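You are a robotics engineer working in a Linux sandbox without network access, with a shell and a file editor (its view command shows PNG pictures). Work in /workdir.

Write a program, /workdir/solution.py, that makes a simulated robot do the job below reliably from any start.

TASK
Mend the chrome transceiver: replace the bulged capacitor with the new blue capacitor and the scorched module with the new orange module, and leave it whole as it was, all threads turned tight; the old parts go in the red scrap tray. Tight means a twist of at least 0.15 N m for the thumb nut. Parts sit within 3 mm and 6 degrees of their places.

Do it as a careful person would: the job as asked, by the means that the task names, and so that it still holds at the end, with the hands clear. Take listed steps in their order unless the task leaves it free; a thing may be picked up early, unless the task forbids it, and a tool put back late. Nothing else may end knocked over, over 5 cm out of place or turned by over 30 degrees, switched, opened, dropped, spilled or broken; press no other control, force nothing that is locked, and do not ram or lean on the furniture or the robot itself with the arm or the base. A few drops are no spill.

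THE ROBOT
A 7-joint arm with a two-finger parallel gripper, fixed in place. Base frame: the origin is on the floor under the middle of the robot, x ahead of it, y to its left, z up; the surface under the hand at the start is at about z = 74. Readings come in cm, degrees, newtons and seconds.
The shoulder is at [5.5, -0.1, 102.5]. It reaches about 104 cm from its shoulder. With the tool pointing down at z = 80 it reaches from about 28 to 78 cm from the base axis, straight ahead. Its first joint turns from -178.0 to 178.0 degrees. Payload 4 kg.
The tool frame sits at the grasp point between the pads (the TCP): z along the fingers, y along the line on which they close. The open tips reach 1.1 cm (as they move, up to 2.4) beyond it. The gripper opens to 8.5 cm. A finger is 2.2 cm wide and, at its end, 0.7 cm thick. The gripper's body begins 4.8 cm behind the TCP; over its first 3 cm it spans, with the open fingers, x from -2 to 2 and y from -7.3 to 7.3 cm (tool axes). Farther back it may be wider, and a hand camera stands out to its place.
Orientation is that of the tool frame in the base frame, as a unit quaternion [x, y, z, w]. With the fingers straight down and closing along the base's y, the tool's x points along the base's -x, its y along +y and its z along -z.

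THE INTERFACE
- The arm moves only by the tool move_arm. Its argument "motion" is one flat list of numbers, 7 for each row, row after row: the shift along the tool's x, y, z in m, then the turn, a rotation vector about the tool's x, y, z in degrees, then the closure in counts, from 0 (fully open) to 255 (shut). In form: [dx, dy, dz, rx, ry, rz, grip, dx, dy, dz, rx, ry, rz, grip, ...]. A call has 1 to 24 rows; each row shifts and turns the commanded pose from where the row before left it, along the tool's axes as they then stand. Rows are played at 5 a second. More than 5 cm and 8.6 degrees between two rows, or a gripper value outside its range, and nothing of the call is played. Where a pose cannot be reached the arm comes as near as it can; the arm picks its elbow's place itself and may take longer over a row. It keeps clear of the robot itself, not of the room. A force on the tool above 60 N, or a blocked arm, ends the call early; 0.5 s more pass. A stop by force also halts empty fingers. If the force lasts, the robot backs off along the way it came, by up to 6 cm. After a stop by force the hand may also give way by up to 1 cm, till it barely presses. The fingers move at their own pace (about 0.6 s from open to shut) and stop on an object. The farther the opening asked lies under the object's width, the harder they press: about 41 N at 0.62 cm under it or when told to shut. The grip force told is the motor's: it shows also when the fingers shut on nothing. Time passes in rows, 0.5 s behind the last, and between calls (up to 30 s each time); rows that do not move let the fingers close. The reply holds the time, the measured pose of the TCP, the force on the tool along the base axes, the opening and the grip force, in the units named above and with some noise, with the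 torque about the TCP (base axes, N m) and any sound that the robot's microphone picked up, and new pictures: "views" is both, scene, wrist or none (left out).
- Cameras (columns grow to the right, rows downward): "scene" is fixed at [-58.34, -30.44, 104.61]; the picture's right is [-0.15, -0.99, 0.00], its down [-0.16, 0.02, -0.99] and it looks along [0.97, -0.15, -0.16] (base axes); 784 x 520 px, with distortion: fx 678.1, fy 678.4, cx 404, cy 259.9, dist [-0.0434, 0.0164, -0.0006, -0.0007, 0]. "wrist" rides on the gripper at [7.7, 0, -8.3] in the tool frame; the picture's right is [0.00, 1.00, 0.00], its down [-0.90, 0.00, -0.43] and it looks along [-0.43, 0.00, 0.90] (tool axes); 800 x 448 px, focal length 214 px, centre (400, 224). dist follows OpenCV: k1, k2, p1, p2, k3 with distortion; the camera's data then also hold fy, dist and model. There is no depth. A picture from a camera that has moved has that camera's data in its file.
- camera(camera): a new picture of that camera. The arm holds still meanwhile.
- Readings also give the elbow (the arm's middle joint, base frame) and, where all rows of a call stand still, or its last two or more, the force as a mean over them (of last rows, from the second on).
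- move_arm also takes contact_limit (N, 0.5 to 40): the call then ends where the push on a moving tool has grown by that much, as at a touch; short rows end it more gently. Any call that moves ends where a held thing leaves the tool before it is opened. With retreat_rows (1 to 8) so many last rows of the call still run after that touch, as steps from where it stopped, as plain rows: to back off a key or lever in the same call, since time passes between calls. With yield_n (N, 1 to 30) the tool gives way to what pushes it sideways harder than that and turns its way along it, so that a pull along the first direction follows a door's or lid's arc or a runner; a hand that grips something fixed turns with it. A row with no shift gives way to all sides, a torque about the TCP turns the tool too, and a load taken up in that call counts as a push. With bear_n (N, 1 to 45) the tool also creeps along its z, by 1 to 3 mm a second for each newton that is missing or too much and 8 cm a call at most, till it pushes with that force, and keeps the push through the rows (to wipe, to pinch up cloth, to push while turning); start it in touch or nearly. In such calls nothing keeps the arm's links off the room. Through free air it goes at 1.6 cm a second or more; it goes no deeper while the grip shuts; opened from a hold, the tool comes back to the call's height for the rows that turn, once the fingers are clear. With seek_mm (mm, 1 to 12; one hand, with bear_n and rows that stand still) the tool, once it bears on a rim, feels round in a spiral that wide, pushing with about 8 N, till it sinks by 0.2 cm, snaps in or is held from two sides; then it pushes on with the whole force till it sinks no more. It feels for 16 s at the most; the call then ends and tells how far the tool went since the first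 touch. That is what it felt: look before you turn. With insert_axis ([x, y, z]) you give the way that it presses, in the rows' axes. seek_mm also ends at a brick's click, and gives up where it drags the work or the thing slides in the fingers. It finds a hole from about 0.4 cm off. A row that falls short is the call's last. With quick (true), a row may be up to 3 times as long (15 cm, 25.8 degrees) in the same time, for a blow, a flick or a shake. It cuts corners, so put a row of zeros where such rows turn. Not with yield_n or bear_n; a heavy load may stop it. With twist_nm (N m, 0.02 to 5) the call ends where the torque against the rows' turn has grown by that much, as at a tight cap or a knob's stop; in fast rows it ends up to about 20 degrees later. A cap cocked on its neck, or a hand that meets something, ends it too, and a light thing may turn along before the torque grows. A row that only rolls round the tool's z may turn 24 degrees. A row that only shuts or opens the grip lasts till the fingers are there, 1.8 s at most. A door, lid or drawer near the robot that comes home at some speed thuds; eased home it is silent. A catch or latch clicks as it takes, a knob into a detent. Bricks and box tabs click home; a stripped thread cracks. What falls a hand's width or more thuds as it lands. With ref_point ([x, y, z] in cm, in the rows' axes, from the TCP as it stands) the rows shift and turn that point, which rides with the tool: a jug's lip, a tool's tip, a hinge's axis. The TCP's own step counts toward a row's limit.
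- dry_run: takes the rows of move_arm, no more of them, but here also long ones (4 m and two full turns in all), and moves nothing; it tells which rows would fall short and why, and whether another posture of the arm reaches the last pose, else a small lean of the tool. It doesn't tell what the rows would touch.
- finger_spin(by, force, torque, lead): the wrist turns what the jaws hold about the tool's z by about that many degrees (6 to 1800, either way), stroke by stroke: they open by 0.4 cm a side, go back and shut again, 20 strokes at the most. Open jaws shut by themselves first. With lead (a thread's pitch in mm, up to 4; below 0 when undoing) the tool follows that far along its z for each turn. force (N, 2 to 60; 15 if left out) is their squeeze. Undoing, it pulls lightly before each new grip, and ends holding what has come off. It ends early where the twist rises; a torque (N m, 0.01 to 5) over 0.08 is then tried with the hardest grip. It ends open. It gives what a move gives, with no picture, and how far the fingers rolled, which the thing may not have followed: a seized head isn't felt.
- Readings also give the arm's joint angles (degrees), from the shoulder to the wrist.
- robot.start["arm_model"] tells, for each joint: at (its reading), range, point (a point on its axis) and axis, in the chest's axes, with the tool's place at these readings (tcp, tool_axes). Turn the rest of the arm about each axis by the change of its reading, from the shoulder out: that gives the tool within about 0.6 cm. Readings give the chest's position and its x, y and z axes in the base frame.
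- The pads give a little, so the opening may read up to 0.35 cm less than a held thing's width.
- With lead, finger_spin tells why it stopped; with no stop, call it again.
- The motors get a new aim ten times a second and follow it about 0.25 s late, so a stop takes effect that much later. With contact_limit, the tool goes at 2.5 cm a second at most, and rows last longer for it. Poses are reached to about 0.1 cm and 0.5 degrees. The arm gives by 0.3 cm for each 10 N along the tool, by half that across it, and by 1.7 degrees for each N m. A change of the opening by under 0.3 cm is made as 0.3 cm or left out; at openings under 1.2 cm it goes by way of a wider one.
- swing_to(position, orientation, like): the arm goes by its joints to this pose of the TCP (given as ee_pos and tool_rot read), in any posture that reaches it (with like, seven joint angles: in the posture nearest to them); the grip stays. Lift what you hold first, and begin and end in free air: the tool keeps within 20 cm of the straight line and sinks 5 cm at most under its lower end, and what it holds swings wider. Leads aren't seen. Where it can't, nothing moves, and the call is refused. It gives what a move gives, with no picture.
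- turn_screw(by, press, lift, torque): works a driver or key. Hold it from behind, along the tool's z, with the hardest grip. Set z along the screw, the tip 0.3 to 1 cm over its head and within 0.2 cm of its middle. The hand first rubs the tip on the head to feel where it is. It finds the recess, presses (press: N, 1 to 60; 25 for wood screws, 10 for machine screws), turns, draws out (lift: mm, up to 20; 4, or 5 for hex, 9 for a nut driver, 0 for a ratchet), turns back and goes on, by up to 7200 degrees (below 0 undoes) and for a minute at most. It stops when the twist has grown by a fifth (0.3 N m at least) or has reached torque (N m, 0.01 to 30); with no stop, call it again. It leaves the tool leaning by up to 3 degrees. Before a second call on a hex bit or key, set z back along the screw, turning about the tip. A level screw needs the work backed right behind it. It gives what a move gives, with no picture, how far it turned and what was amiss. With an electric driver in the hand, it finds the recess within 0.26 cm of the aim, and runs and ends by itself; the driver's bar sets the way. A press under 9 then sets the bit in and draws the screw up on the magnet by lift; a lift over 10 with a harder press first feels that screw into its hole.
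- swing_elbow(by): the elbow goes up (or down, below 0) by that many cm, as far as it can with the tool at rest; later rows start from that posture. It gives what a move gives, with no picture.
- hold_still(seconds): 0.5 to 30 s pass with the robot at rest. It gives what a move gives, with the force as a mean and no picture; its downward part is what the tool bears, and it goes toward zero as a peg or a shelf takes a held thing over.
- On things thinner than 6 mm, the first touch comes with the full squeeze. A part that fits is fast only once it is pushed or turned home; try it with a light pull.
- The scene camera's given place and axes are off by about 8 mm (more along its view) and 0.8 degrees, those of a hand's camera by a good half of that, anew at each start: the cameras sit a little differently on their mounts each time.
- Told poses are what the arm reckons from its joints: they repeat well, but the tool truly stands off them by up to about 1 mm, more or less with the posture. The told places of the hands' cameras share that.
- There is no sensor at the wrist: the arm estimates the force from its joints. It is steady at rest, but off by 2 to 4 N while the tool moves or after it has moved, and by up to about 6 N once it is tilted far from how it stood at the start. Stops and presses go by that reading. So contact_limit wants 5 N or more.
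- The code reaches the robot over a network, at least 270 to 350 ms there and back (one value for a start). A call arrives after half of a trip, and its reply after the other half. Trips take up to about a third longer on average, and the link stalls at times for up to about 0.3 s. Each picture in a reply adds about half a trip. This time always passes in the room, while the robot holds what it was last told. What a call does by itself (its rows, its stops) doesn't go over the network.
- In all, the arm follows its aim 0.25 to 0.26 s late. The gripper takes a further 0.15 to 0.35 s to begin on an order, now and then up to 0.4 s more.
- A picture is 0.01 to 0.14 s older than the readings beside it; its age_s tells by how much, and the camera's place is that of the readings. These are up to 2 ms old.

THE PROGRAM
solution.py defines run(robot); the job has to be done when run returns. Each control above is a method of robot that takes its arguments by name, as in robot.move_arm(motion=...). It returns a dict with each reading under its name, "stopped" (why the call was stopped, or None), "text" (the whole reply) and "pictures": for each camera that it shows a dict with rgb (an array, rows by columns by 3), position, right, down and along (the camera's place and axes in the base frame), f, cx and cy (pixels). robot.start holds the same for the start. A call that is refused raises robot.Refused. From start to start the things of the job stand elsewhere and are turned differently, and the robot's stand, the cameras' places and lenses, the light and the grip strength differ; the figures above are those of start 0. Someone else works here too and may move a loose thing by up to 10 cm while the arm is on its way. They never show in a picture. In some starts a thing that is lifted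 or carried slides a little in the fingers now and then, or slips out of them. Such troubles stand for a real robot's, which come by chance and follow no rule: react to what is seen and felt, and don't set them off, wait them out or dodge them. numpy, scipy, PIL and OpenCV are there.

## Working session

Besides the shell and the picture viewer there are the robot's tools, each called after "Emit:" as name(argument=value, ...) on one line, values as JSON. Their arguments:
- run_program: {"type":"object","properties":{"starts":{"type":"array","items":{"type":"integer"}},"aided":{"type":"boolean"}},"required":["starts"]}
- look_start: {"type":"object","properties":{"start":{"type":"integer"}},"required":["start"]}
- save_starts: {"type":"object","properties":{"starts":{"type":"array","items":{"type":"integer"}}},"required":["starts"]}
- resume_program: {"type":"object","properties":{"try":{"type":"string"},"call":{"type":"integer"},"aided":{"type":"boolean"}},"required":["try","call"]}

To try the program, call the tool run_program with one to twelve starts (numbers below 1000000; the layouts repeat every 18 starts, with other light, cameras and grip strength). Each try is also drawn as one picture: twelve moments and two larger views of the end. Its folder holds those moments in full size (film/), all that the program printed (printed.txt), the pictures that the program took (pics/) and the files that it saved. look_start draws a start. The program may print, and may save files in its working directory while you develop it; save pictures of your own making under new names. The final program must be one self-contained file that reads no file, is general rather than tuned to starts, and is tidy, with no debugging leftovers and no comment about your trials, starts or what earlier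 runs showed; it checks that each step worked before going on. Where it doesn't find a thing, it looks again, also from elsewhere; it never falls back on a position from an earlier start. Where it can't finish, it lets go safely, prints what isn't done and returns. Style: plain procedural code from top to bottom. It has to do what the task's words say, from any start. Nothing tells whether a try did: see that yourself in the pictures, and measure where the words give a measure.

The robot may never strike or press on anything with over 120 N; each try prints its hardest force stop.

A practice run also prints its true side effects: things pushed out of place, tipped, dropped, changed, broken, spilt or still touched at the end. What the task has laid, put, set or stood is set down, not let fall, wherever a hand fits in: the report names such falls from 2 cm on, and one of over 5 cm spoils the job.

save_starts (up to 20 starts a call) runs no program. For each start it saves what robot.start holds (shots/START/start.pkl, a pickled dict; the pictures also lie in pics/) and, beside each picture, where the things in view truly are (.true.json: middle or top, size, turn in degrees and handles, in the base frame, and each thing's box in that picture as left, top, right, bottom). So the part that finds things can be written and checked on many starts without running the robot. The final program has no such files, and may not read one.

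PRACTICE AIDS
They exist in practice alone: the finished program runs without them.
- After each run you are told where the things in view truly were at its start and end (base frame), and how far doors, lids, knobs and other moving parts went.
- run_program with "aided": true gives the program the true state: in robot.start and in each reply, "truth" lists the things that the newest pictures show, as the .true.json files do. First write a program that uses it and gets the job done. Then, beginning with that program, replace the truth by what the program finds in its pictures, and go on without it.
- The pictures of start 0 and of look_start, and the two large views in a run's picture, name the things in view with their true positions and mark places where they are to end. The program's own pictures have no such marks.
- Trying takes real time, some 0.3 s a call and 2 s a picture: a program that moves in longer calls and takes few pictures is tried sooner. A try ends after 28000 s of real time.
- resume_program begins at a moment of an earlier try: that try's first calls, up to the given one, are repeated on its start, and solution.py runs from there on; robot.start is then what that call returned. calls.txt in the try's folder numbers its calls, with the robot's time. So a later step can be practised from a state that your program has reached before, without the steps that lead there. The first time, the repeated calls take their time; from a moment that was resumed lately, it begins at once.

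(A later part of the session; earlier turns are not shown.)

```bash
cd /workdir; awk '/^ *[0-9]+ +[0-9.]+ /{n=$1} /^!!|^   chassis|locate-in/{print n, $0}' runs/028_start10/log.txt | awk '!/chassis/ || ($0 ~ /moved/ && $9+0>0.3)' | grep -v "!! \(fetch\|discard\|recover\|take_up\|park\)" | cut -c1-130 | head -40
```

```text
204 !! DROP speaker test share 1.00 -4.08 1.18 84.94 yaw -90.0
209    locate-in speaker -3.92 1.22 77.80 yaw 91.1 err 0.23 0.06 0.05 dyaw 0.8 tilt 0/0
241 !! RESULT speaker ok
251 !! DROP old capacitor test share 0.03 -3.28 1.29 89.00 yaw 0.1
255    locate-in old capacitor 8.81 5.56 75.00 yaw -2.9 err -0.10 -0.14 0.45 dyaw -18.3 tilt 90/0
264 !! seize the old capacitor is caught
266    locate-in old capacitor 9.01 5.66 75.00 yaw -5.9 err 0.03 -0.11 0.45 dyaw -7.3 tilt 90/0
275 !! seize the old capacitor is caught
277    locate-in old capacitor 9.01 5.86 75.00 yaw -5.9 err 0.03 -0.05 0.45 dyaw -7.3 tilt 90/0
286 !! seize the old capacitor is caught
288    locate-in old capacitor 9.01 5.66 75.00 yaw 0.1 err 0.17 -0.11 0.45 dyaw -0.3 tilt 90/0
324 !! seize the fingers did not get the old capacitor
327    locate-in old capacitor 7.66 6.36 75.90 yaw 0.1 err 0.60 0.03 -0.00 dyaw 10.7 tilt 90/90
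336 !! seize the old capacitor is caught
338    locate-in old capacitor 9.01 6.46 75.00 yaw -5.9 err 0.17 0.27 0.45 dyaw 6.7 tilt 90/0
347 !! seize the old capacitor is caught
349    locate-in old capacitor 8.96 5.16 75.90 yaw 69.1 err 0.39 0.44 0.00 dyaw -11.3 tilt 90/90
358 !! seize the old capacitor is caught
360    locate-in old capacitor 8.96 5.16 75.90 yaw 69.1 err 0.18 0.37 0.00 dyaw -20.3 tilt 90/90
394 !! seize the fingers did not get the old capacitor
397    locate-in old capacitor 8.36 3.36 75.90 yaw 87.1 err 0.15 0.07 -0.00 dyaw 6.7 tilt 90/90
408 !! seize the old capacitor is caught
410    locate-in old capacitor 7.66 4.46 75.90 yaw 3.1 err 0.30 -0.10 -0.00 dyaw 4.7 tilt 90/90
419 !! seize the old capacitor is caught
419 !! RESULT old capacitor FAILED a step failed again and again: discard old capacitor
421    chassis -0.62 -0.93 74.00 yaw -1.8 moved 1.09 err 0.17 -0.07 0.00 dyaw -0.2 tilt 0/0
450 !! DROP can test share 0.28 -20.50 -9.32 89.00 yaw -0.1
454    locate-in can -19.28 -12.83 76.05 yaw 69.0 err 2.98 0.90 -0.45 dyaw -13.3 tilt 138/90
495 !! seize the fingers came down on something
1858 !! RESULT can FAILED a step failed again and again: fetch can
1876 !! DROP old module test share 0.00 3.41 0.16 81.12 yaw -1.7
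1881    locate-in old module 3.17 -2.95 75.00 yaw 1.3 err 0.09 -0.34 -0.10 dyaw 2.9 tilt 106/0
1902 !! RESULT old module ok
1915 !! DROP new module test share 0.33 12.25 -2.64 89.00 yaw -134.8
1919    locate-in new module 24.93 -1.97 74.00 yaw 96.0 err 0.00 -0.13 -0.00 dyaw 5.7 tilt 180/0
1997 !! RESULT new module ok
2010 !! DROP right nut test share 0.91 8.40 -2.42 89.00 yaw -160.4
2014    locate-in right nut 7.76 -2.52 75.67 yaw -166.8 err 0.05 -0.04 0.04 dyaw 33.9 tilt 67/63
2064 !! RESULT right nut ok
2122 !! DROP new capacitor test share 0.55 -12.90 -5.58 89.00 yaw -31.3
```

```bash
cd /workdir && cat build.sh && wc -l src/* && cat src/a_head.py src/b_arm.py
```

```text
#!/bin/bash
cd /workdir/src
if [ "$1" = final ]; then cat a_head.py b_arm.py c_see.py c_find.py d_plan.py e_job.py > ../solution.py
else (cat a_head.py b_arm.py c_see.py c_find.py d_plan.py e_job.py; echo; cat y_dev.py z_tail.py) > ../solution.py; fi
python -m pyflakes ../solution.py 2>/dev/null | grep -v redefinition; python -c "compile(open('../solution.py').read(),'s','exec')"
  170 src/a_head.py
  144 src/b_arm.py
  304 src/c_find.py
  266 src/c_see.py
  218 src/d_plan.py
  352 src/e_job.py
  127 src/y_dev.py
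   35 src/z_tail.py
 1616 total
"""Mend the chrome transceiver: open it, change the capacitor and the module, and close it again.

Lengths are in cm and angles in degrees. Poses are 4 x 4 matrices in the work frame, which is laid
on the transceiver once it is found: x to the right, y away from the robot, z up from the floor.
A thing's own frame sits in the middle of its foot, and the fingers close along its y.
"""
from collections import namedtuple
from itertools import product
from types import SimpleNamespace

import cv2
import numpy as np
from numpy.linalg import inv, norm
from scipy.spatial.transform import Rotation

BENCH = 74.0
CRUISE = 89.0
UPPER_ARM, FOREARM, WRIST_TO_TCP = 42.1, 31.4, 30.95
FULL_STRETCH = 72.8
FULL_OPENING = 8.51
FINGERTIP = 2.4
THINNEST = 1.4

CHASSIS = (21.5, 16.4, 6.2)
OPEN_CHASSIS = (21.0, 16.0, 6.0)
INNER_CHASSIS = (19.4, 14.6)
KNOBS, BOARD = 1.4, 1.0
TRAY = (12.0, 8.5, 2.2)
TRAY_FLOOR = 0.4
BLOCK = (10.0, 5.1, 1.3)
BENCH_TINT = np.array([0.77, 1.0, 1.2])
MAP_CORNER, MAP_CELL, MAP_SHAPE = np.array([-44.0, -28.0]), 0.5, (88, 176)
SURVEY_SPOTS = ((22, -2), (0, -6), (-22, -2))
LOOKOUT = ((-37, -27), (42, 6))
BEHIND, BEHIND_SLOPE = 11.5, 0.3

# size: length, width, height. pinch: width between the pads. hold: height of the TCP over the foot.
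# seat: x, y, height of the foot and turn in the chassis. lead_in: the highest that a miss can end over
# the seat. rests: a part that stops lower than this over its seat has found it.
Part = namedtuple("Part", "size pinch hold seat lead_in rests")
PARTS = {
    "right nut": Part((2.7, 2.7, 2.5), 2.7, 3.2, (8.8, 0, 6.2, 90), 1.2, 0.8),
    "left nut": Part((2.7, 2.7, 2.5), 2.7, 3.2, (-8.8, 0, 6.2, 90), 1.2, 0.8),
    "cover": Part((21.5, 16.4, 1.4), 1.4, 5.1, (0, 0, 4.8, 180), 1.4, 0.25),
    "speaker": Part((10.2, 4.4, 1.7), 4.4, 2.6, (-4.1, 1.23, 3.8, 90), 1.2, 0.25),
    "can": Part((4.9, 4.1, 3.1), 4.1, 3.8, (4.0, 1.23, 1.0, 180), 2.4, 0.9),
    "old capacitor": Part((1.8, 1.8, 2.7), 1.8, 3.8, (-4.1, 1.23, 1.0, 180), 0.6, 0.9),
    "new capacitor": Part((1.8, 1.8, 2.4), 1.8, 3.7, (-4.1, 1.23, 1.0, 180), 0.6, 0.9),
    "old module": Part((3.0, 2.0, 2.4), 2.0, 3.5, (4.0, 1.23, 1.0, 180), 0.8, 0.9),
    "new module": Part((3.0, 2.0, 2.4), 2.0, 3.5, (4.0, 1.23, 1.0, 180), 0.8, 0.9),
}
NUTS = ("right nut", "left nut")
NUT_NECK = (1.5, 1.2)
PINS = 0.3
SPEAKER_PERCHES = ((6.0, 0), (3.8, 0), (3.8, 15), (1.0, 18), (1.0, 35))
LATCHED = ("new capacitor", "new module", "can")
HANDLE = (7.5, 1.4, 4.4)
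PITCH, TIGHT = 1.0, 0.25
SLIDE = 0.3
AIMS = ((0, 0), (0.2, 0), (-0.2, 0))

# goal: pose of the tool. width: between the pads. way: how the part is to rest when it is set down.
Grasp = namedtuple("Grasp", "goal width cost way")

PLAIN = 0.9

S = SimpleNamespace()


class Mishap(Exception):
    """A step went wrong in a way that a fresh attempt may mend."""


class Stuck(Exception):
    """The job cannot be carried on."""


# ---------------------------------------------------------------- geometry

def pose(x=0.0, y=0.0, z=0.0, yaw=0.0, tilt=0.0, roll=0.0):
    result = np.eye(4)
    result[:3, :3] = Rotation.from_euler("ZYX", [yaw, tilt, roll], degrees=True).as_matrix()
    result[:3, 3] = x, y, z
    return result


def hand_pose(x, y, z, yaw, tilt=0.0):
    """The tool pointing down, its camera on the side that yaw names; tilt swings the fingers that way."""
    return pose(x, y, z, yaw) @ np.diag([1.0, -1.0, -1.0, 1.0]) @ pose(tilt=tilt)


def raised(frame, by):
    return pose(z=by) @ frame


def at_height(frame, z):
    return raised(frame, z - frame[2, 3])


def yaw_of(frame):
    x, y = (frame[1, 1], -frame[0, 1]) if abs(frame[2, 1]) < 0.7 else frame[:2, 0]
    return np.degrees(np.arctan2(y, x))


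def is_upright(frame):
    return frame[2, 2] > 0.8


def is_lying(frame):
    return abs(frame[2, 2]) <= 0.8


def turn_between(first, second):
    return Rotation.from_matrix(first[:3, :3].T @ second[:3, :3]).as_rotvec(degrees=True)


def gap_between(first, second):
    return norm(first[:2, 3] - second[:2, 3])


def carried(frame, points):
    return points @ frame[:3, :3].T + frame[:3, 3]


def rectangle(length, width, *heights):
    return np.array([(x * length / 2, y * width / 2, z) for z in heights for x, y in ((-1, -1), (1, -1), (1, 1), (-1, 1))])


def circle(diameter, *heights):
    angles = np.radians(np.arange(0, 360, 15))
    return np.array([(diameter / 2 * np.cos(a), diameter / 2 * np.sin(a), z) for z in heights for a in angles])


def size_of(name):
    return TRAY if name == "tray" else PARTS[name].size


def middle_of(name, frame):
    return carried(frame, np.array([0, 0, size_of(name)[2] / 2]))


def solid_of(name):
    length, width, height = size_of(name)
    return np.vstack([circle(length, NUT_NECK[1], height), circle(NUT_NECK[0], 0)]) if name in NUTS else rectangle(length, width, 0, height)


def resting(name, frame):
    """The pose of a thing that is turned like frame and rests on the level z = 0, its middle over the origin."""
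    return pose(*-middle_of(name, frame)[:2], -carried(frame, solid_of(name))[:, 2].min()) @ frame


def is_round(name):
    return size_of(name)[0] == size_of(name)[1]


def turned_over(name, frame, turn):
    """The pose of a thing that is turned in its own axes, with its body on the same spot and level as before."""
    body = np.array([0, 0, (size_of(name)[2] + PINS * name.startswith("new")) / 2])
    way = resting(name, frame @ turn)
    return pose(*(carried(frame, body) - carried(way, body))[:2], carried(frame, solid_of(name))[:, 2].min()) @ way


def seat_of(name):
    return S.chassis @ pose(*PARTS[name].seat)


def places():
    return {**S.place, **{name: seat_of(name) for name in S.seated}}


# ---------------------------------------------------------------- the arm

def posture(goal, stretch=71.3):
    """Joint angles that reach goal with the elbow up, or None where that comes close to a limit."""
    goal = S.world @ goal
    wrist = goal[:3, 3] - WRIST_TO_TCP * goal[:3, 2] - S.shoulder
    span = norm(wrist)
    if not 29 < span < stretch:
        return None
    heading = np.degrees(np.arctan2(wrist[1], wrist[0]))
    elbow = np.arccos((span ** 2 - UPPER_ARM ** 2 - FOREARM ** 2) / (2 * UPPER_ARM * FOREARM))
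    lift = np.arccos(wrist[2] / span) - np.arctan2(FOREARM * np.sin(elbow), UPPER_ARM + FOREARM * np.cos(elbow))
    lift, elbow = np.degrees([lift, elbow])
    rest = inv(pose(yaw=heading, tilt=lift + elbow)) @ goal @ pose(yaw=180)
    roll, bend, spin = Rotation.from_matrix(rest[:3, :3]).as_euler("ZYZ", degrees=True)
    if abs(roll) > 110 or not 12 < bend < 110 or abs(spin) > 150:
        return None
    return [heading, lift, 0.0, elbow, -roll, bend, -spin]


def tool():
    """The measured pose of the TCP."""
    result = pose(*S.reply["ee_pos"])
    result[:3, :3] = Rotation.from_quat(S.reply["tool_rot"]).as_matrix()
    return inv(S.world) @ result


def note(reply):
    """Keep a reply, and notice a part that has left the fingers."""
    S.reply = reply
    S.snapped = S.snapped or "snap" in reply["text"]
    if S.held and reply["width"] < THINNEST - 0.6:
        name = S.fallen = S.held
        S.held, S.aim = None, tool()
        S.tumbled.add(name)
        S.place[name] = pose(*S.aim[:2, 3], BENCH, yaw_of(S.aim @ S.grasp))
        raise Mishap(f"the {name} slipped out of the fingers")
    return reply


def play(rows, **options):
    return note(S.robot.move_arm(motion=[float(value) for row in rows for value in [*row, S.grip]], **options))


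def move(goal, step=4.5, **options):
    """Go to goal in a straight line. Tells whether the tool got there without a stop."""
    start = S.aim
    turn, shift = turn_between(start, goal), goal[:3, 3] - start[:3, 3]
    count = int(max(1, np.ceil(norm(shift) / step), np.ceil(norm(turn) / 8)))
    rows = []
    for index in range(count):
        axes = start[:3, :3] @ Rotation.from_rotvec(turn * index / count, degrees=True).as_matrix()
        rows.append([*(axes.T @ shift / count / 100), *(turn / count)])
    for first in range(0, count, 24):
        reply = play(rows[first:first + 24], **options)
        if "out of reach" in reply["text"]:
            S.aim = tool()
            raise Mishap("a place was out of reach")
        if reply["stopped"]:
            done = (tool()[:3, 3] - start[:3, 3]) @ shift / max(shift @ shift, 1e-9)
            S.aim = pose(*(shift * (done - 1))) @ goal
            if not options:
                S.aim = tool()
                raise Mishap("the arm met something on its way")
            return False
    off = tool()[:3, 3] - goal[:3, 3]
    S.aim = pose(*off) @ goal if norm(off) > 0.25 else goal
    return True


def rest(**options):
    return play([[0] * 6] * 2, **options)


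def rise(height=CRUISE):
    if S.aim[2, 3] < height - 0.7:
        move(at_height(S.aim, height))


def swing(goal):
    """Go to goal by the joints. Tells whether the arm found a way."""
    joints, target = posture(goal, FULL_STRETCH), S.world @ goal
    if joints is None:
        return False
    try:
        note(S.robot.swing_to(position=target[:3, 3].tolist(), like=[float(angle) for angle in joints],
                              orientation=Rotation.from_matrix(target[:3, :3]).as_quat().tolist()))
    except S.robot.Refused:
        return False
    S.aim = goal
    if S.reply["stopped"] or norm(tool()[:3, 3] - goal[:3, 3]) > 1:
        S.aim = tool()
        raise Mishap("the arm met something on its way")
    return True


def travel(goal):
    """Go up, and across to goal, which has to be in free air; in stages where one swing won't do."""
    rise()
    if swing(goal):
        return
    for spot in np.linspace(S.aim[:2, 3], goal[:2, 3], 3):
        swing(hand_pose(*spot, CRUISE + 4, 90))
    if not swing(goal):
        raise Mishap("a place was out of reach")


def lower(goal, expected, step=0.2):
    """Go down to goal or to a touch; a touch more than expected over goal is felt twice. Gives the height left."""
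    before = None
    for _ in range(5):
        arrived = move(goal, step=step, contact_limit=6)
        left = tool()[2, 3] - goal[2, 3]
        if arrived and left > 0.25:
            continue
        if arrived:
            return 0.0
        if left <= expected or (before is not None and abs(left - before) < 0.15):
            break
        before = left
        move(raised(S.aim, 0.5))
    return left


def feel_in(force):
    """Bear on the held part and feel round for its seat, then ease off. Tells whether it found a hold."""
    reply = play([[0] * 6] * 3, bear_n=force, seek_mm=3)
    if not reply["stopped"]:
        play([[0] * 6] * 4, bear_n=4)
    S.aim = tool()
    return "sank" in reply["text"]


def open_to(width):
    S.held = None
    S.grip = int(round(np.clip(254 * (1 - width / FULL_OPENING), 0, 255)))
    play([[0] * 6])


def shut():
    S.grip = 255
    return play([[0] * 6])["width"]
```

```bash
cd /workdir && cat src/c_see.py
```

```text
# ---------------------------------------------------------------- pictures

# What a thing shows of itself: the tone of its pixels and its convex pieces. Of a chrome thing only
# the top counts, since its sides mirror the bench.
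LOOKS = {
    "cover": ("thing", [rectangle(21.5, 16.4, 1.4)]),
    "fallen cover": ("grey", [rectangle(21.5, 16.4, 1.4)]),
    "far cover": ("dim", [rectangle(21.5, 16.4, 1.4)]),
    "chassis": ("green", [rectangle(20.4, 15.75, 6.0)]),
    "nut": ("grey", [circle(2.7, 1.8, 2.5)]),
    "tipped nut": ("grey", [circle(2.7, NUT_NECK[1], 2.5), circle(NUT_NECK[0], 0, NUT_NECK[1])]),
    "speaker": ("grey", [rectangle(6.0, 4.4, 0.2, 1.5), rectangle(10.2, 2.2, 0.2)]),
    "tipped speaker": ("grey", [rectangle(6.0, 4.4, 0.2, 1.6), rectangle(10.2, 2.2, 0, 0.2)]),
    "can": ("grey", [rectangle(4.9, 4.1, 3.1)]),
    "can on end": ("grey", [rectangle(0, 4.1, 0, 3.1) - (2.45, 0, 0)]),
    "can on side": ("grey", [rectangle(4.9, 0, 0, 3.1) + (0, 2.05, 0)]),
    "new capacitor": ("grey", [circle(1.45, 2.4)]),
    "tipped capacitor": ("blue", [circle(1.8, PINS, 2.35)]),
    "old capacitor": ("dull", [circle(1.8, 0, 2.6)]),
    "new module": ("orange", [rectangle(3.0, 2.0, 0, 2.4)]),
    "tipped module": ("orange", [rectangle(3.0, 2.0, PINS, 2.4)]),
    "old module": ("dull", [rectangle(3.0, 2.0, 0, 2.4)]),
    "tray": ("red", [rectangle(*TRAY[:2], TRAY[2])]),
    "block": ("wood", [rectangle(*BLOCK[:2], 0, BLOCK[2])]),
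}


def ways_to_rest(name):
    """The ways in which a thing may come to rest: (its looks, its pose on the level z = 0, the turns to try)."""
    on_end, on_side, inverted, half_turn = pose(tilt=90), pose(roll=90), pose(tilt=180), range(0, 180, 6)
    ways = [("nut" if name in NUTS else name, pose(), [0] if is_round(name) else half_turn)]
    if name in NUTS:
        ways += [("tipped nut", inverted, [0])]
        ways += [("tipped nut", turn, [yaw - 15, yaw, yaw + 15]) for turn in (on_end, pose(tilt=63)) for yaw in range(0, 360, 45)]
    elif name == "new capacitor":
        ways += [("tipped capacitor", on_end, half_turn), ("tipped capacitor", inverted, [0])]
    elif name == "old capacitor":
        ways += [(name, on_end, half_turn)]
    elif name.endswith("module"):
        ways += [("tipped module" if name == "new module" else name, turn, half_turn) for turn in (on_end, on_side)]
    elif name == "can":
        ways += [("can on end", on_end, half_turn), ("can on side", on_side, half_turn)]
    elif name == "speaker":
        ways += [("tipped speaker", turn, half_turn) for turn in (inverted, on_side, pose(yaw=180) @ on_side)]
    return [(kind, resting(name, turn), yaws) for kind, turn, yaws in ways]


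def view_of(reply):
    """The hand camera's picture in a reply, with what is needed to measure in it."""
    picture = reply["pictures"]["wrist"]
    told = np.eye(4)
    told[:3] = np.column_stack([picture[key] for key in ("right", "down", "along", "position")])
    return SimpleNamespace(rgb=picture["rgb"].astype(np.float32), told=told, focal=picture["f"], tones={},
                           middle=np.array([picture["cx"], picture["cy"]]) - 0.5, opening=reply["width"],
                           from_tool=inv(told) @ S.world @ tool(), aim=S.aim)


def camera_of(view):
    return inv(S.world) @ view.told @ S.mount


def pixels_of(view, points, camera=None):
    local = carried(inv(camera_of(view) if camera is None else camera), points)
    return view.focal * local[..., :2] / np.maximum(local[..., 2:], 0.5) + view.middle


def sample(image, pixels):
    pixels = np.clip(pixels, -100, 2000).astype(np.float32)
    return cv2.remap(image, pixels[..., 0], pixels[..., 1], cv2.INTER_LINEAR)


def ramp(value, low, high):
    return np.clip((value - low) / (high - low), 0, 1)


def balance_colours(view):
    """Set the gains that give the blue bench its standard tint, whatever the light."""
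    colours = cv2.blur(view.rgb, (5, 5))[::4, ::4].reshape(-1, 3) + 6
    red, green, blue = colours.T
    blueness = (blue - red) / (blue + red)
    likely = (blueness > 0.08) & (blueness < 0.3) & (blue > 1.03 * green) & (green > 50)
    if likely.sum() > 200:
        bench = colours[likely & (abs(blueness - np.percentile(blueness[likely], 65)) < 0.015)]
        S.gains = (BENCH_TINT / np.median(bench / bench[:, 1:2], axis=0)).astype(np.float32)


def tone_of(view, tone):
    """For each pixel, from 0 to 1, how well it has the named tone."""
    if not view.tones:
        red, green, blue = ((cv2.GaussianBlur(view.rgb, (0, 0), 0.8) + 6) * S.gains).transpose(2, 0, 1)
        blueness, redness = (blue - red) / (blue + red), (red - green) / (red + green)
        yellowing = (green - blue) / np.maximum(red - blue, 10)
        tones = view.tones
        tones["green"] = ramp((green - np.maximum(red, blue)) / green, 0.03, 0.18)
        tones["blue"] = ramp((blue - green) / blue, 0.27, 0.4)
        tones["bare"] = ramp(blueness, 0.15, 0.19) * ramp((blue - green) / blue, 0.06, 0.1) * (1 - tones["blue"])
        tones["thing"] = ramp(blueness, 0.18, 0.09)
        tones["warmth"], tones["light"] = ramp(blueness, 0, -1) + 0.01, green / 255
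        warm = ramp(blueness, -0.08, -0.18)
        tones["grey"] = tones["thing"] * (1 - warm) * (1 - tones["green"])
        tones["red"] = ramp(redness, 0.12, 0.25) * ramp(yellowing, 0.25, 0.12)
        tones["wood"] = warm * ramp(yellowing, 0.15, 0.3)
        orange = tones["wood"] * np.maximum(ramp(redness, 0.1, 0.16), ramp(yellowing, 0.57, 0.5))
        level = np.average(blue, weights=tones["bare"] + 1e-6)
        glare = ramp(np.minimum(red, blue) / level, 1.0, 1.2)
        tones["bench"] = tones["bare"] * ramp((blue - green) / blue, 0.26, 0.22) * ramp(blue / level, 0.45, 0.6)
        tones["dim"] = tones["grey"] * (1 - 0.7 * ramp(np.minimum(red, blue) / level, 1.1, 1.35))
        tones["orange"] = np.maximum(orange, glare * cv2.dilate(orange, np.ones((25, 25))))
        tones["blue"] = np.maximum(tones["blue"], ramp((blue - green) / blue, 0.19, 0.23) * ramp((blue - green) / level, 0.25, 0.32))
        tones["dull"] = 1 - np.maximum(tones["red"], tones["bare"])
    return view.tones[tone]


def changes_between(view, earlier):
    """For each pixel, from 0 to 1, how much it differs from an earlier view from the same place."""
    now, before = (cv2.GaussianBlur(each.rgb, (0, 0), 1.0) + 10 for each in (view, earlier))
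    now *= np.median(before / now, axis=(0, 1))
    near = np.ones((3, 3))
    return ramp(np.maximum(now / cv2.dilate(before, near), cv2.erode(before, near) / now).max(axis=2), 1.1, 1.3)


def fill_hull(mask, pixels, value=0):
    cv2.fillConvexPoly(mask, cv2.convexHull(np.clip(pixels, -3000, 3000).round().astype(np.int32)), value)


def clear_of(view, boxes=()):
    """Mask of the pixels that show neither the hand nor one of the boxes."""
    mask = np.ones(view.rgb.shape[:2], np.float32)
    points = hand_points(view.opening)
    fingers, knuckles = points[:, 2] > -2, (points[:, 2] < -1) & (points[:, 2] > -7.5)
    palm = knuckles & (points[:, 2] < -4.6)
    for part in [part & (side * points[:, 1] > 0) for part in (fingers, knuckles) for side in (-1, 1)] + [palm]:
        fill_hull(mask, pixels_of(view, carried(view.from_tool, points[part]), S.mount))
    mask = cv2.erode(mask, np.ones((9, 9)), borderValue=0)
    for frame, length, width, height in boxes:
        fill_hull(mask, pixels_of(view, carried(frame, rectangle(length + 0.3, width + 0.3, 0, height))))
    return mask


def ground_grid(corner, cell, shape, z):
    columns, rows = np.meshgrid(np.arange(shape[1]), np.arange(shape[0]))
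    return np.dstack([corner[0] + cell * columns, corner[1] + cell * rows, np.full(shape, z)])


def search(view, kind, near, radius, yaws, boxes=(), tone=None):
    """Slide and turn the thing's outline over the picture. Gives how well it fits at best, and where."""
    tone = tone or LOOKS[kind][0]
    pieces = [carried(pose(*-near[:2, 3], 0) @ near, piece) for piece in LOOKS[kind][1]]
    level = pieces[0][:, 2].max() * 0.75 + pieces[0][:, 2].min() * 0.25
    eye = camera_of(view)[:3, 3] - (*near[:2, 3], 0)
    outlines = [[eye[:2] + (carried(pose(yaw=yaw), piece) - eye)[:, :2] * (eye[2] - level) / (eye[2] - piece[:, 2:])
                 for piece in pieces] for yaw in yaws]
    extent = max(norm(piece, axis=1).max() for outline in outlines for piece in outline)
    cell, border = max(extent / 36, 0.1), 0.7 + extent / 12
    half, reach = int((extent + border) / cell) + 1, int(radius / cell)
    size = 2 * (half + reach) + 1
    corner = near[:2, 3] - cell * (half + reach)
    pixels = pixels_of(view, ground_grid(corner, cell, (size, size), level))
    seen = sample(clear_of(view, boxes), pixels)
    shown = sample(tone_of(view, tone), pixels) * seen
    if S.bench is not None:
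        over_bench = np.zeros_like(shown)
        fill_hull(over_bench, (S.bench - corner) / cell, 1)
        shown *= over_bench
    best = -1.0, near
    for yaw, outline in zip(yaws, outlines):
        inside = np.zeros((2 * half + 1, 2 * half + 1), np.uint8)
        for piece in outline:
            fill_hull(inside, piece / cell + half, 1)
        around = (cv2.distanceTransform(1 - inside, cv2.DIST_L2, 3) * cell < border) & (inside == 0)
        fit = 0
        for region, sign in ((inside, 1), (around, -1)):
            weights = (region / region.sum()).astype(np.float32)
            share = cv2.matchTemplate(seen, weights, cv2.TM_CCORR)
            unseen = np.maximum(0.6 - share, 0)
            fit = fit + sign * (cv2.matchTemplate(shown, weights, cv2.TM_CCORR) + unseen * (sign < 0)) / (share + unseen)
        _, top, _, (column, row) = cv2.minMaxLoc(fit)
        if top > best[0]:
            spot = near[:2, 3] + cell * (np.array([column, row]) - reach)
            best = top, pose(*spot, 0, yaw) @ pose(*-near[:2, 3], 0) @ near
    return best


def outline_of(view, pieces, frame):
    """Points on the thing's outline as the view shows it, in the thing's frame, and the way out at each."""
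    flat = [pixels_of(view, carried(frame, piece)).astype(np.float32) for piece in pieces]
    points, normals = [], []
    for index, piece in enumerate(pieces):
        corners = cv2.convexHull(flat[index], returnPoints=False).ravel()
        for first, second in zip(corners, np.roll(corners, -1)):
            side = flat[index][second] - flat[index][first]
            count = int(np.clip(norm(side) / 3, 1, 60))
            for share in (np.arange(count) + 0.5) / count:
                points.append(piece[first] + share * (piece[second] - piece[first]))
                normals.append(np.array([side[1], -side[0]]) / max(norm(side), 1e-6))
    points, normals = np.array(points), np.array(normals)
    outside = pixels_of(view, carried(frame, points)) + normals
    free = [all(cv2.pointPolygonTest(cv2.convexHull(piece), tuple(map(float, spot)), False) < 0 for piece in flat)
            for spot in outside]
    return points[free], normals[free]


def edges_of(view, pieces, tone, frame, reach, mask):
    """Where the picture has the outline's points, up to reach pixels off. Also gives how many are in view."""
    points, normals = outline_of(view, pieces, frame)
    pixels = pixels_of(view, carried(frame, points))
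    steps = np.arange(-reach - 3, reach + 3.1, 0.5)
    lines = pixels[:, None] + steps[:, None] * normals[:, None]
    colours = sum(sample(view.rgb, lines + side * normals[:, None, ::-1] * (1, -1)) for side in (-1, 0, 1)) / 3
    if tone == "green":
        colours = colours @ [[-1], [2], [-1]]
    slope = norm(colours[:, 8:-4] - colours[:, 4:-8], axis=2)
    in_view = sample(mask, lines)
    in_view = np.minimum(in_view[:, :-12], in_view[:, 12:]) > 0.9
    tones = sample(tone_of(view, tone), lines)
    change = np.maximum(tones[:, :-12] - tones[:, 12:], 0) * in_view
    rows, at = np.arange(len(points)), np.argmax((np.sqrt(slope) * change)[:, 1:-1], axis=1) + 1
    for _ in range(3):
        at = np.clip(at + np.sign(slope[rows, at + 1] - slope[rows, at - 1]).astype(int)
                     * (np.maximum(slope[rows, at + 1], slope[rows, at - 1]) > slope[rows, at]), 1, slope.shape[1] - 2)
    before, peak, after = (slope[rows, at + k] for k in (-1, 0, 1))
    found = (change[rows, at] > 0.3) & (peak > 5) & (peak >= np.maximum(before, after))
    offsets = steps[at + 6] + 0.25 * (after - before) / np.maximum(2 * peak - before - after, 1e-6)
    edges = (pixels + offsets[:, None] * normals)[found]
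    return points[found], edges, normals[found], in_view[:, in_view.shape[1] // 2].sum()


def twist(values):
    result = pose(*values[:3])
    result[:3, :3] = Rotation.from_rotvec(values[3:], degrees=True).as_matrix()
    return result


def fit_outline(views, kind, frame, reaches=(5, 3, 2), boxes=(), rise_by=0.0, lean_by=0.0, calibrate=False):
    """Fit a thing's outline to the edges in the views. Gives its pose and the share of the outline that agrees.

    The thing slides and turns on its level; it may also be off in height by rise_by and lean by
    lean_by. With calibrate, the camera's true seat on the hand is worked out at the same time.
    """
    tone, pieces = LOOKS[kind]
    masks = [clear_of(view, boxes) for view in views]
    start, mount = frame, S.mount
    spread = np.array([5, 5, rise_by, lean_by, lean_by, 30] + calibrate * [0.5, 0.5, 0.5, 0.5, 0.5, 0.5])

    def placed(values):
        values = values * spread
        about = pose(*start[:3, 3])
        return about @ twist(values[:6]) @ inv(about) @ start, mount @ twist(values[6:]) if calibrate else mount

    def misses(values):
        thing, seat = placed(values)
        return np.concatenate([((pixels_of(view, carried(thing, points), inv(S.world) @ view.told @ seat) - edges)
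                                * normals).sum(axis=1) for view, (points, edges, normals, _) in zip(views, matches)])

    values = np.zeros(len(spread))
    for reach in reaches:
        matches = [edges_of(view, pieces, tone, frame, reach, mask) for view, mask in zip(views, masks)]
        for _ in range(4):
            miss = misses(values)
            slopes = np.column_stack([(misses(values + 1e-3 * unit) - miss) / 1e-3 for unit in np.eye(len(values))])
            weighted = slopes.T / (1 + (miss / (0.25 * reach)) ** 2) / 4
            values = values - np.linalg.solve(weighted @ slopes + np.eye(len(values)), weighted @ miss + values)
        frame, S.mount = placed(values)
    return frame, (abs(misses(values)) < 1.2).sum() / max(sum(match[3] for match in matches), 8)
```

```bash
cd /workdir && cat src/c_find.py
```

```text
# ---------------------------------------------------------------- finding things

def snap():
    return view_of(rest(views="wrist"))


def look(x, y, height, yaw=90):
    """Bring the camera over a spot of the bench, or as near as the arm gets, and take a picture."""
    spot = np.clip([x, y], *LOOKOUT)
    inward = carried(inv(S.world), S.shoulder)[:2] - spot
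    for back in (0, 2, -2, 4, -4, 7, -7, 10, -10, 15, -15, 20, 25):
        for tilt in (6, 14):
            camera = hand_pose(*(spot + back * inward / norm(inward)), BENCH + height, yaw, tilt)
            goal = camera @ pose(-7.7, 0, 8.3)
            goal = at_height(goal, max(goal[2, 3], CRUISE))
            if posture(goal) is not None:
                travel(goal)
                return snap()
    raise Mishap("a place was out of reach")


def overlook(spot):
    """Take a wide view straight down from high over a spot, the camera on the side away from the robot."""
    x, y = spot - S.shoulder[:2]
    travel(pose(*S.shoulder[:2], 0, np.degrees(np.arctan2(y, x))) @ hand_pose(np.clip(np.hypot(x, y), 40, 55), 0, BENCH + 32, 0, 25))
    return snap()


def bench_in(view):
    """The outline of the bench top as far as a view shows it."""
    grid = ground_grid(camera_of(view)[:2, 3] - 70, 1.0, (140, 140), BENCH)
    bare = sample(tone_of(view, "bench") * clear_of(view), pixels_of(view, grid)) > 0.5
    bare = cv2.morphologyEx(bare.astype(np.uint8), cv2.MORPH_OPEN, np.ones((4, 4)))
    return cv2.convexHull(grid[bare > 0][:, :2].astype(np.float32))[:, 0] if bare.any() else np.zeros((3, 2))


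def lay_work_frame(cover):
    cover = S.world @ cover
    away = cover[:2, 1] @ (cover[:2, 3] - S.shoulder[:2]) > 0
    S.world, S.bench = at_height(cover, 0) @ pose(yaw=0 if away else 180), None
    S.aim, S.chassis = tool(), pose(z=BENCH)


def find_transceiver():
    """Lay the work frame on the transceiver, and learn from its cover how the camera sits on the hand."""
    S.world, S.mount = np.eye(4), np.eye(4)
    S.aim, view, before = tool(), snap(), None
    for attempt in range(5):
        balance_colours(view)
        S.bench = bench_in(view)
        score, frame = search(view, "far cover", pose(*camera_of(view)[:2, 3], BENCH + 4.8), 55, range(0, 180, 5))
        if score > 0.42 and before is not None and gap_between(frame, before) < 8:
            break
        way, before = frame[:2, 3] - S.aim[:2, 3], frame
        view = overlook(S.aim[:2, 3] + way * (1 if score > 0.45 else min(1, 6 * attempt / norm(way))))
    else:
        raise Mishap("the transceiver is nowhere to be seen")
    lay_work_frame(frame)
    view = look(0, 0, 30)
    balance_colours(view)
    score, frame = search(view, "cover", pose(z=BENCH + 4.8), 12, range(-90, 90, 2))
    if score < 0.55:
        raise Mishap("the transceiver could not be made out")
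    lay_work_frame(frame)
    views = [view, look(0, -1, 32, 20), look(0, -1, 32, 160), look(14, -2, 27), look(-14, -2, 27)]
    frame, share = fit_outline(views, "cover", pose(z=BENCH + 4.8), (12, 8, 4, 2, 2), calibrate=True)
    if share < 0.45:
        raise Mishap("the transceiver could not be made out")
    lay_work_frame(frame)


def find_chassis():
    """Measure where the transceiver stands now, by its cover or by its open rim."""
    kind, level = ("cover", 4.8) if "cover" in S.seated else ("chassis", 0.0)
    for aside, height in ((0, 28), (0, 28), (6, 36), (-6, 36), (0, 28)):
        view = look(S.chassis[0, 3] + aside, S.chassis[1, 3], height)
        score, frame = search(view, kind, raised(S.chassis, level), 13, range(-30, 31, 2))
        if score > 0.4:
            frame, share = fit_outline([view], kind, frame, (8, 4, 2))
            moved = gap_between(frame, S.chassis)
            S.chassis = at_height(frame, BENCH)
            if share > 0.45 and moved < 2:
                S.earlier = view, places()
                return
    raise Mishap("the transceiver could not be made out")


def hiding(name):
    """The known things that could be taken for the named one."""
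    boxes = [(S.chassis, *CHASSIS), (S.chassis @ pose(0, -KNOBS), *CHASSIS[:2], 4.5)]
    if "cover" in S.seated:
        boxes.append((S.chassis, CHASSIS[0] - 1, 3.0, 9.2))
    for other, frame in S.place.items():
        if other not in (name, "tray"):
            boxes += boxes_of(other, frame)
    return boxes


def best_of(matches):
    return max(matches, key=lambda match: match[0])


def sight(view, name, spot, radius):
    """The best match of a loose thing within radius of a spot: (score, pose)."""
    boxes = hiding(name)
    return best_of(search(view, kind, pose(*spot, BENCH) @ way, radius, yaws, boxes) for kind, way, yaws in ways_to_rest(name))


def over_tray(spot):
    return "tray" in S.place and clearance(np.array([[*spot, BENCH]]), [(S.place["tray"], *TRAY)]) < -0.8


def profile_of(view, tone, frame, length, ys):
    """The mean of a tone along strips that run in the frame's x, at these y."""
    strips = np.array([[(x, y, 0) for x in np.linspace(-length / 2, length / 2, 7)] for y in ys])
    return sample(tone_of(view, tone), pixels_of(view, carried(frame, strips))).mean(axis=1)


def colour_on_top(view, name, frame):
    """How much of its body's colour a new part shows on top, where it has a metal disc or a white stripe."""
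    top = frame @ pose(z=PARTS[name].size[2])
    if is_round(name):
        return profile_of(view, "blue", top, 0.8, np.linspace(-0.4, 0.4, 7)).mean()
    warmth = profile_of(view, "warmth", top, 1.6, np.linspace(-0.9, 0.9, 19))
    return ramp((warmth[5:-5] / np.minimum(warmth[:-10], warmth[10:])).min(), 0.5, 1)


def shows_bar(frame, views):
    """Whether a bright bar runs across the flat speaker's top, as it does when that lies on its face."""
    top = raised(frame @ pose(z=PARTS["speaker"].size[2] / 2), 0.7)
    lights = [profile_of(view, "light", top, 4.0, (-1.7, 0, 1.7)) for view in views]
    return max(middle / max(left, right, 0.01) for left, middle, right in lights) > 1.4


def shows_mark(name, frame, views):
    return is_upright(frame) and min(colour_on_top(view, name, frame) for view in views) < 0.2


def mark_up(name, frame, views):
    """Of the poses of a new part that have this outline, the one whose z runs to the side with the mark."""
    if shows_mark(name, frame, views):
        return frame
    choices = []
    for roll in range(0, 360, 180 if is_round(name) else 90):
        way, colour = turned_over(name, frame, pose(roll=roll)), 0.45
        if is_upright(way):
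            colour = min(colour_on_top(view, name, way) for view in views)
        elif is_lying(way):
            spot, along = middle_of(name, way) + 15 * way[:3, 2], np.degrees(np.arctan2(way[1, 2], way[0, 2]))
            colour = colour_on_top(look(*spot[:2], 24, (along + 90) % 180), name, way)
        choices.append((-colour, way))
    return best_of(choices)[1]


def settle(views, name, kind, frame):
    """Fit a thing's outline on the level of the bench, unless it plainly rests on something higher."""
    boxes, spot = hiding(name), middle_of(name, frame)[:2]
    lifted, share = fit_outline(views, kind, frame, (7, 4, 2), boxes, rise_by=2)
    on_block = clearance(np.array([[*spot, BENCH]]), S.fixtures) < 0
    rise_by = lifted[2, 3] - frame[2, 3]
    if rise_by > (0.3 if on_block else 0.9):
        return lifted, share - 0.3 * (not on_block)
    return fit_outline(views, kind, raised(lifted, -rise_by), (3, 2), boxes)


def pose_in(views, name, spot):
    """The pose of a thing near a spot, in the way of resting that fits the views best; None where none fits."""
    fits, floor = [], pose(*spot, BENCH + TRAY_FLOOR * (name != "tray" and over_tray(spot)))
    for kind, way, yaws in ways_to_rest(name):
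        score, frame = best_of(search(view, kind, floor @ way, 2, yaws, hiding(name)) for view in views)
        if score > 0.5:
            frame, share = settle(views, name, kind, frame)
            if name == "speaker" and not is_lying(frame) and shows_bar(frame, views) == is_upright(frame):
                continue
            if min(score, share) > 0.85 or (name == "new module" and share > 0.4 and shows_mark(name, frame, views)):
                return frame
            if share > 0.5:
                fits.append((score + share, frame))
    return best_of(fits)[1] if fits else None


def measure(name, spot, radius=12):
    """Take two close views of a thing near a spot. Gives its pose, or None where it is not there."""
    height = 30 if name == "cover" else 24
    first = look(spot[0] - 5, spot[1], height)
    score, frame = sight(first, name, spot, radius)
    if score < 0.4:
        return None
    spot = middle_of(name, frame)[:2]
    second = look(spot[0] + 5, spot[1], height)
    if norm(camera_of(first)[:2, 3] - spot) > 8:
        first = look(spot[0] - 5, spot[1], height)
    frame = pose_in([first, second], name, spot)
    if frame is not None and name.startswith("new"):
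        return mark_up(name, frame, [first, second])
    return frame


def guesses(name):
    """Spots where a thing may be: where it was last, then what wide views of the bench suggest."""
    if name in S.place:
        spot = middle_of(name, S.place[name])[:2]
        yield spot
        yield spot - (0, 6)
    for x, y in SURVEY_SPOTS:
        score, frame = sight(look(x, y, 36), name, (x, y), 24)
        if score > 0.35:
            yield middle_of(name, frame)[:2]


def remember(name, frame):
    """Note a thing's pose: of those that look alike, the one that is nearest to the last."""
    turns = [pose(), pose(yaw=180)] + (name == "can") * [pose(tilt=180), pose(roll=180)]
    last = S.place.get(name, frame)
    S.place[name] = min((turned_over(name, frame, turn) for turn in turns), key=lambda way: norm(turn_between(way, last)))


def find(name):
    """The pose of a loose thing wherever it is on the bench, or None."""
    return next((frame for spot in guesses(name) for frame in [measure(name, spot)] if frame is not None), None)


def locate(name):
    """Find a loose thing afresh."""
    frame = find(name)
    if frame is None:
        raise Mishap(f"the {name} is nowhere to be seen")
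    remember(name, frame)


def find_change(name):
    """The rough pose of a fallen part, by what has changed since the last look at the transceiver; or None."""
    earlier, place = S.earlier
    travel(earlier.aim)
    view, level = snap(), CHASSIS[2] if "cover" in S.seated else BOARD
    changed = np.maximum(changes_between(view, earlier), 0.5 * (1 - clear_of(view, boxes_of(name, place[name]))))
    changed *= clear_of(earlier) * (1 - tone_of(view, "green")) * (1 - tone_of(view, "bare"))
    inside = 1 - clear_of(view, [(raised(S.chassis, level), *INNER_CHASSIS, PARTS[name].size[2])])
    view.tones.update(anywhere=changed, inside=changed * inside, outside=changed * clear_of(view, [(S.chassis, *CHASSIS)]))
    regions = [("inside", raised(S.chassis, level), 10), ("outside", pose(*S.place[name][:2, 3], BENCH), 18)]
    trials = [(region, floor @ way, radius, kind, yaws)
              for (region, floor, radius), (kind, way, yaws) in product(regions, ways_to_rest(name))]
    if name == "speaker":
        perches = [raised(S.chassis, height) @ resting(name, pose(tilt=tilt)) for height, tilt in SPEAKER_PERCHES]
        trials += [("anywhere", perch, 12, name, range(0, 360, 8)) for perch in perches]
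    matches = []
    for region, near, radius, kind, yaws in trials:
        _, near = search(view, kind, near, radius, yaws, tone=region)
        matches.append(search(view, kind, near, 1.5, range(-9, 10, 3), tone=region))
    score, frame = best_of(matches)
    return frame if score > 0.35 else None


def find_fallen_cover():
    """The pose of the cover after a fall: flat on the bench, on top of the chassis or leaning on it."""
    (x, y), yaw = S.place["cover"][:2, 3], yaw_of(S.place["cover"])
    views = [look(x + aside, y, 34) for aside in (-8, 8)]
    boxes = [box for name, frame in S.place.items() if name not in ("cover", "tray") for box in boxes_of(name, frame)]
    fits = []
    for height, tilt in ((0, 0), (5.5, 0), (3, 17), (3, -17)):
        near = pose(x, y, BENCH + height, yaw, tilt)
        _, frame = best_of(search(view, "fallen cover", near, 12, range(-90, 90, 5), boxes) for view in views)
        fits.append(fit_outline(views, "fallen cover", frame, (12, 8, 4, 2), boxes, rise_by=3, lean_by=15)[::-1])
    share, frame = best_of(fits)
    if share < 0.3:
        raise Mishap("the cover is nowhere to be seen")
    return frame


def map_bench(views):
    """Map the bare bench top, and take its outline: nothing is looked for beyond that."""
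    grid = ground_grid(MAP_CORNER, MAP_CELL, MAP_SHAPE, BENCH)
    bare = np.zeros(MAP_SHAPE, np.uint8)
    for view in views:
        bare |= sample(tone_of(view, "bare") * clear_of(view, hiding("tray")), pixels_of(view, grid)) > 0.5
    S.bare = cv2.medianBlur(bare, 3)
    wide = cv2.morphologyEx(S.bare, cv2.MORPH_OPEN, np.ones((11, 11)), borderValue=0)
    points = grid[cv2.erode(wide, np.ones((3, 3))) > 0][:, :2]
    S.bench = cv2.convexHull(np.vstack([points, points * (1, 0) + (0, BEHIND + 6.5)]).astype(np.float32))[:, 0]


def survey():
    """Map the bench, and find the tray, the new parts and the wooden blocks on it."""
    views = [look(x, y, 36) for x, y in SURVEY_SPOTS]
    map_bench(views)
    for name in ("tray", "new module", "new capacitor"):
        score, frame = best_of(sight(view, name, spot, 24) for view, spot in zip(views, SURVEY_SPOTS))
        if score > 0.45:
            S.place[name] = frame
            for box, length, width, _ in boxes_of(name, frame):
                corners = carried(box, rectangle(length + 1.5, width + 1.5, 0))
                fill_hull(S.bare, (corners[:, :2] - MAP_CORNER) / MAP_CELL, 1)
    S.fixtures.clear()
    for view, spot in zip(views, SURVEY_SPOTS):
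        for _ in range(2):
            boxes = hiding("block") + S.fixtures
            score, frame = search(view, "block", pose(*spot, BENCH), 22, range(0, 180, 6), boxes)
            if score > 0.6:
                S.fixtures.append((fit_outline(views, "block", frame, boxes=boxes)[0], *BLOCK))
    locate("tray")
    locate("new module")
    find_chassis()
```

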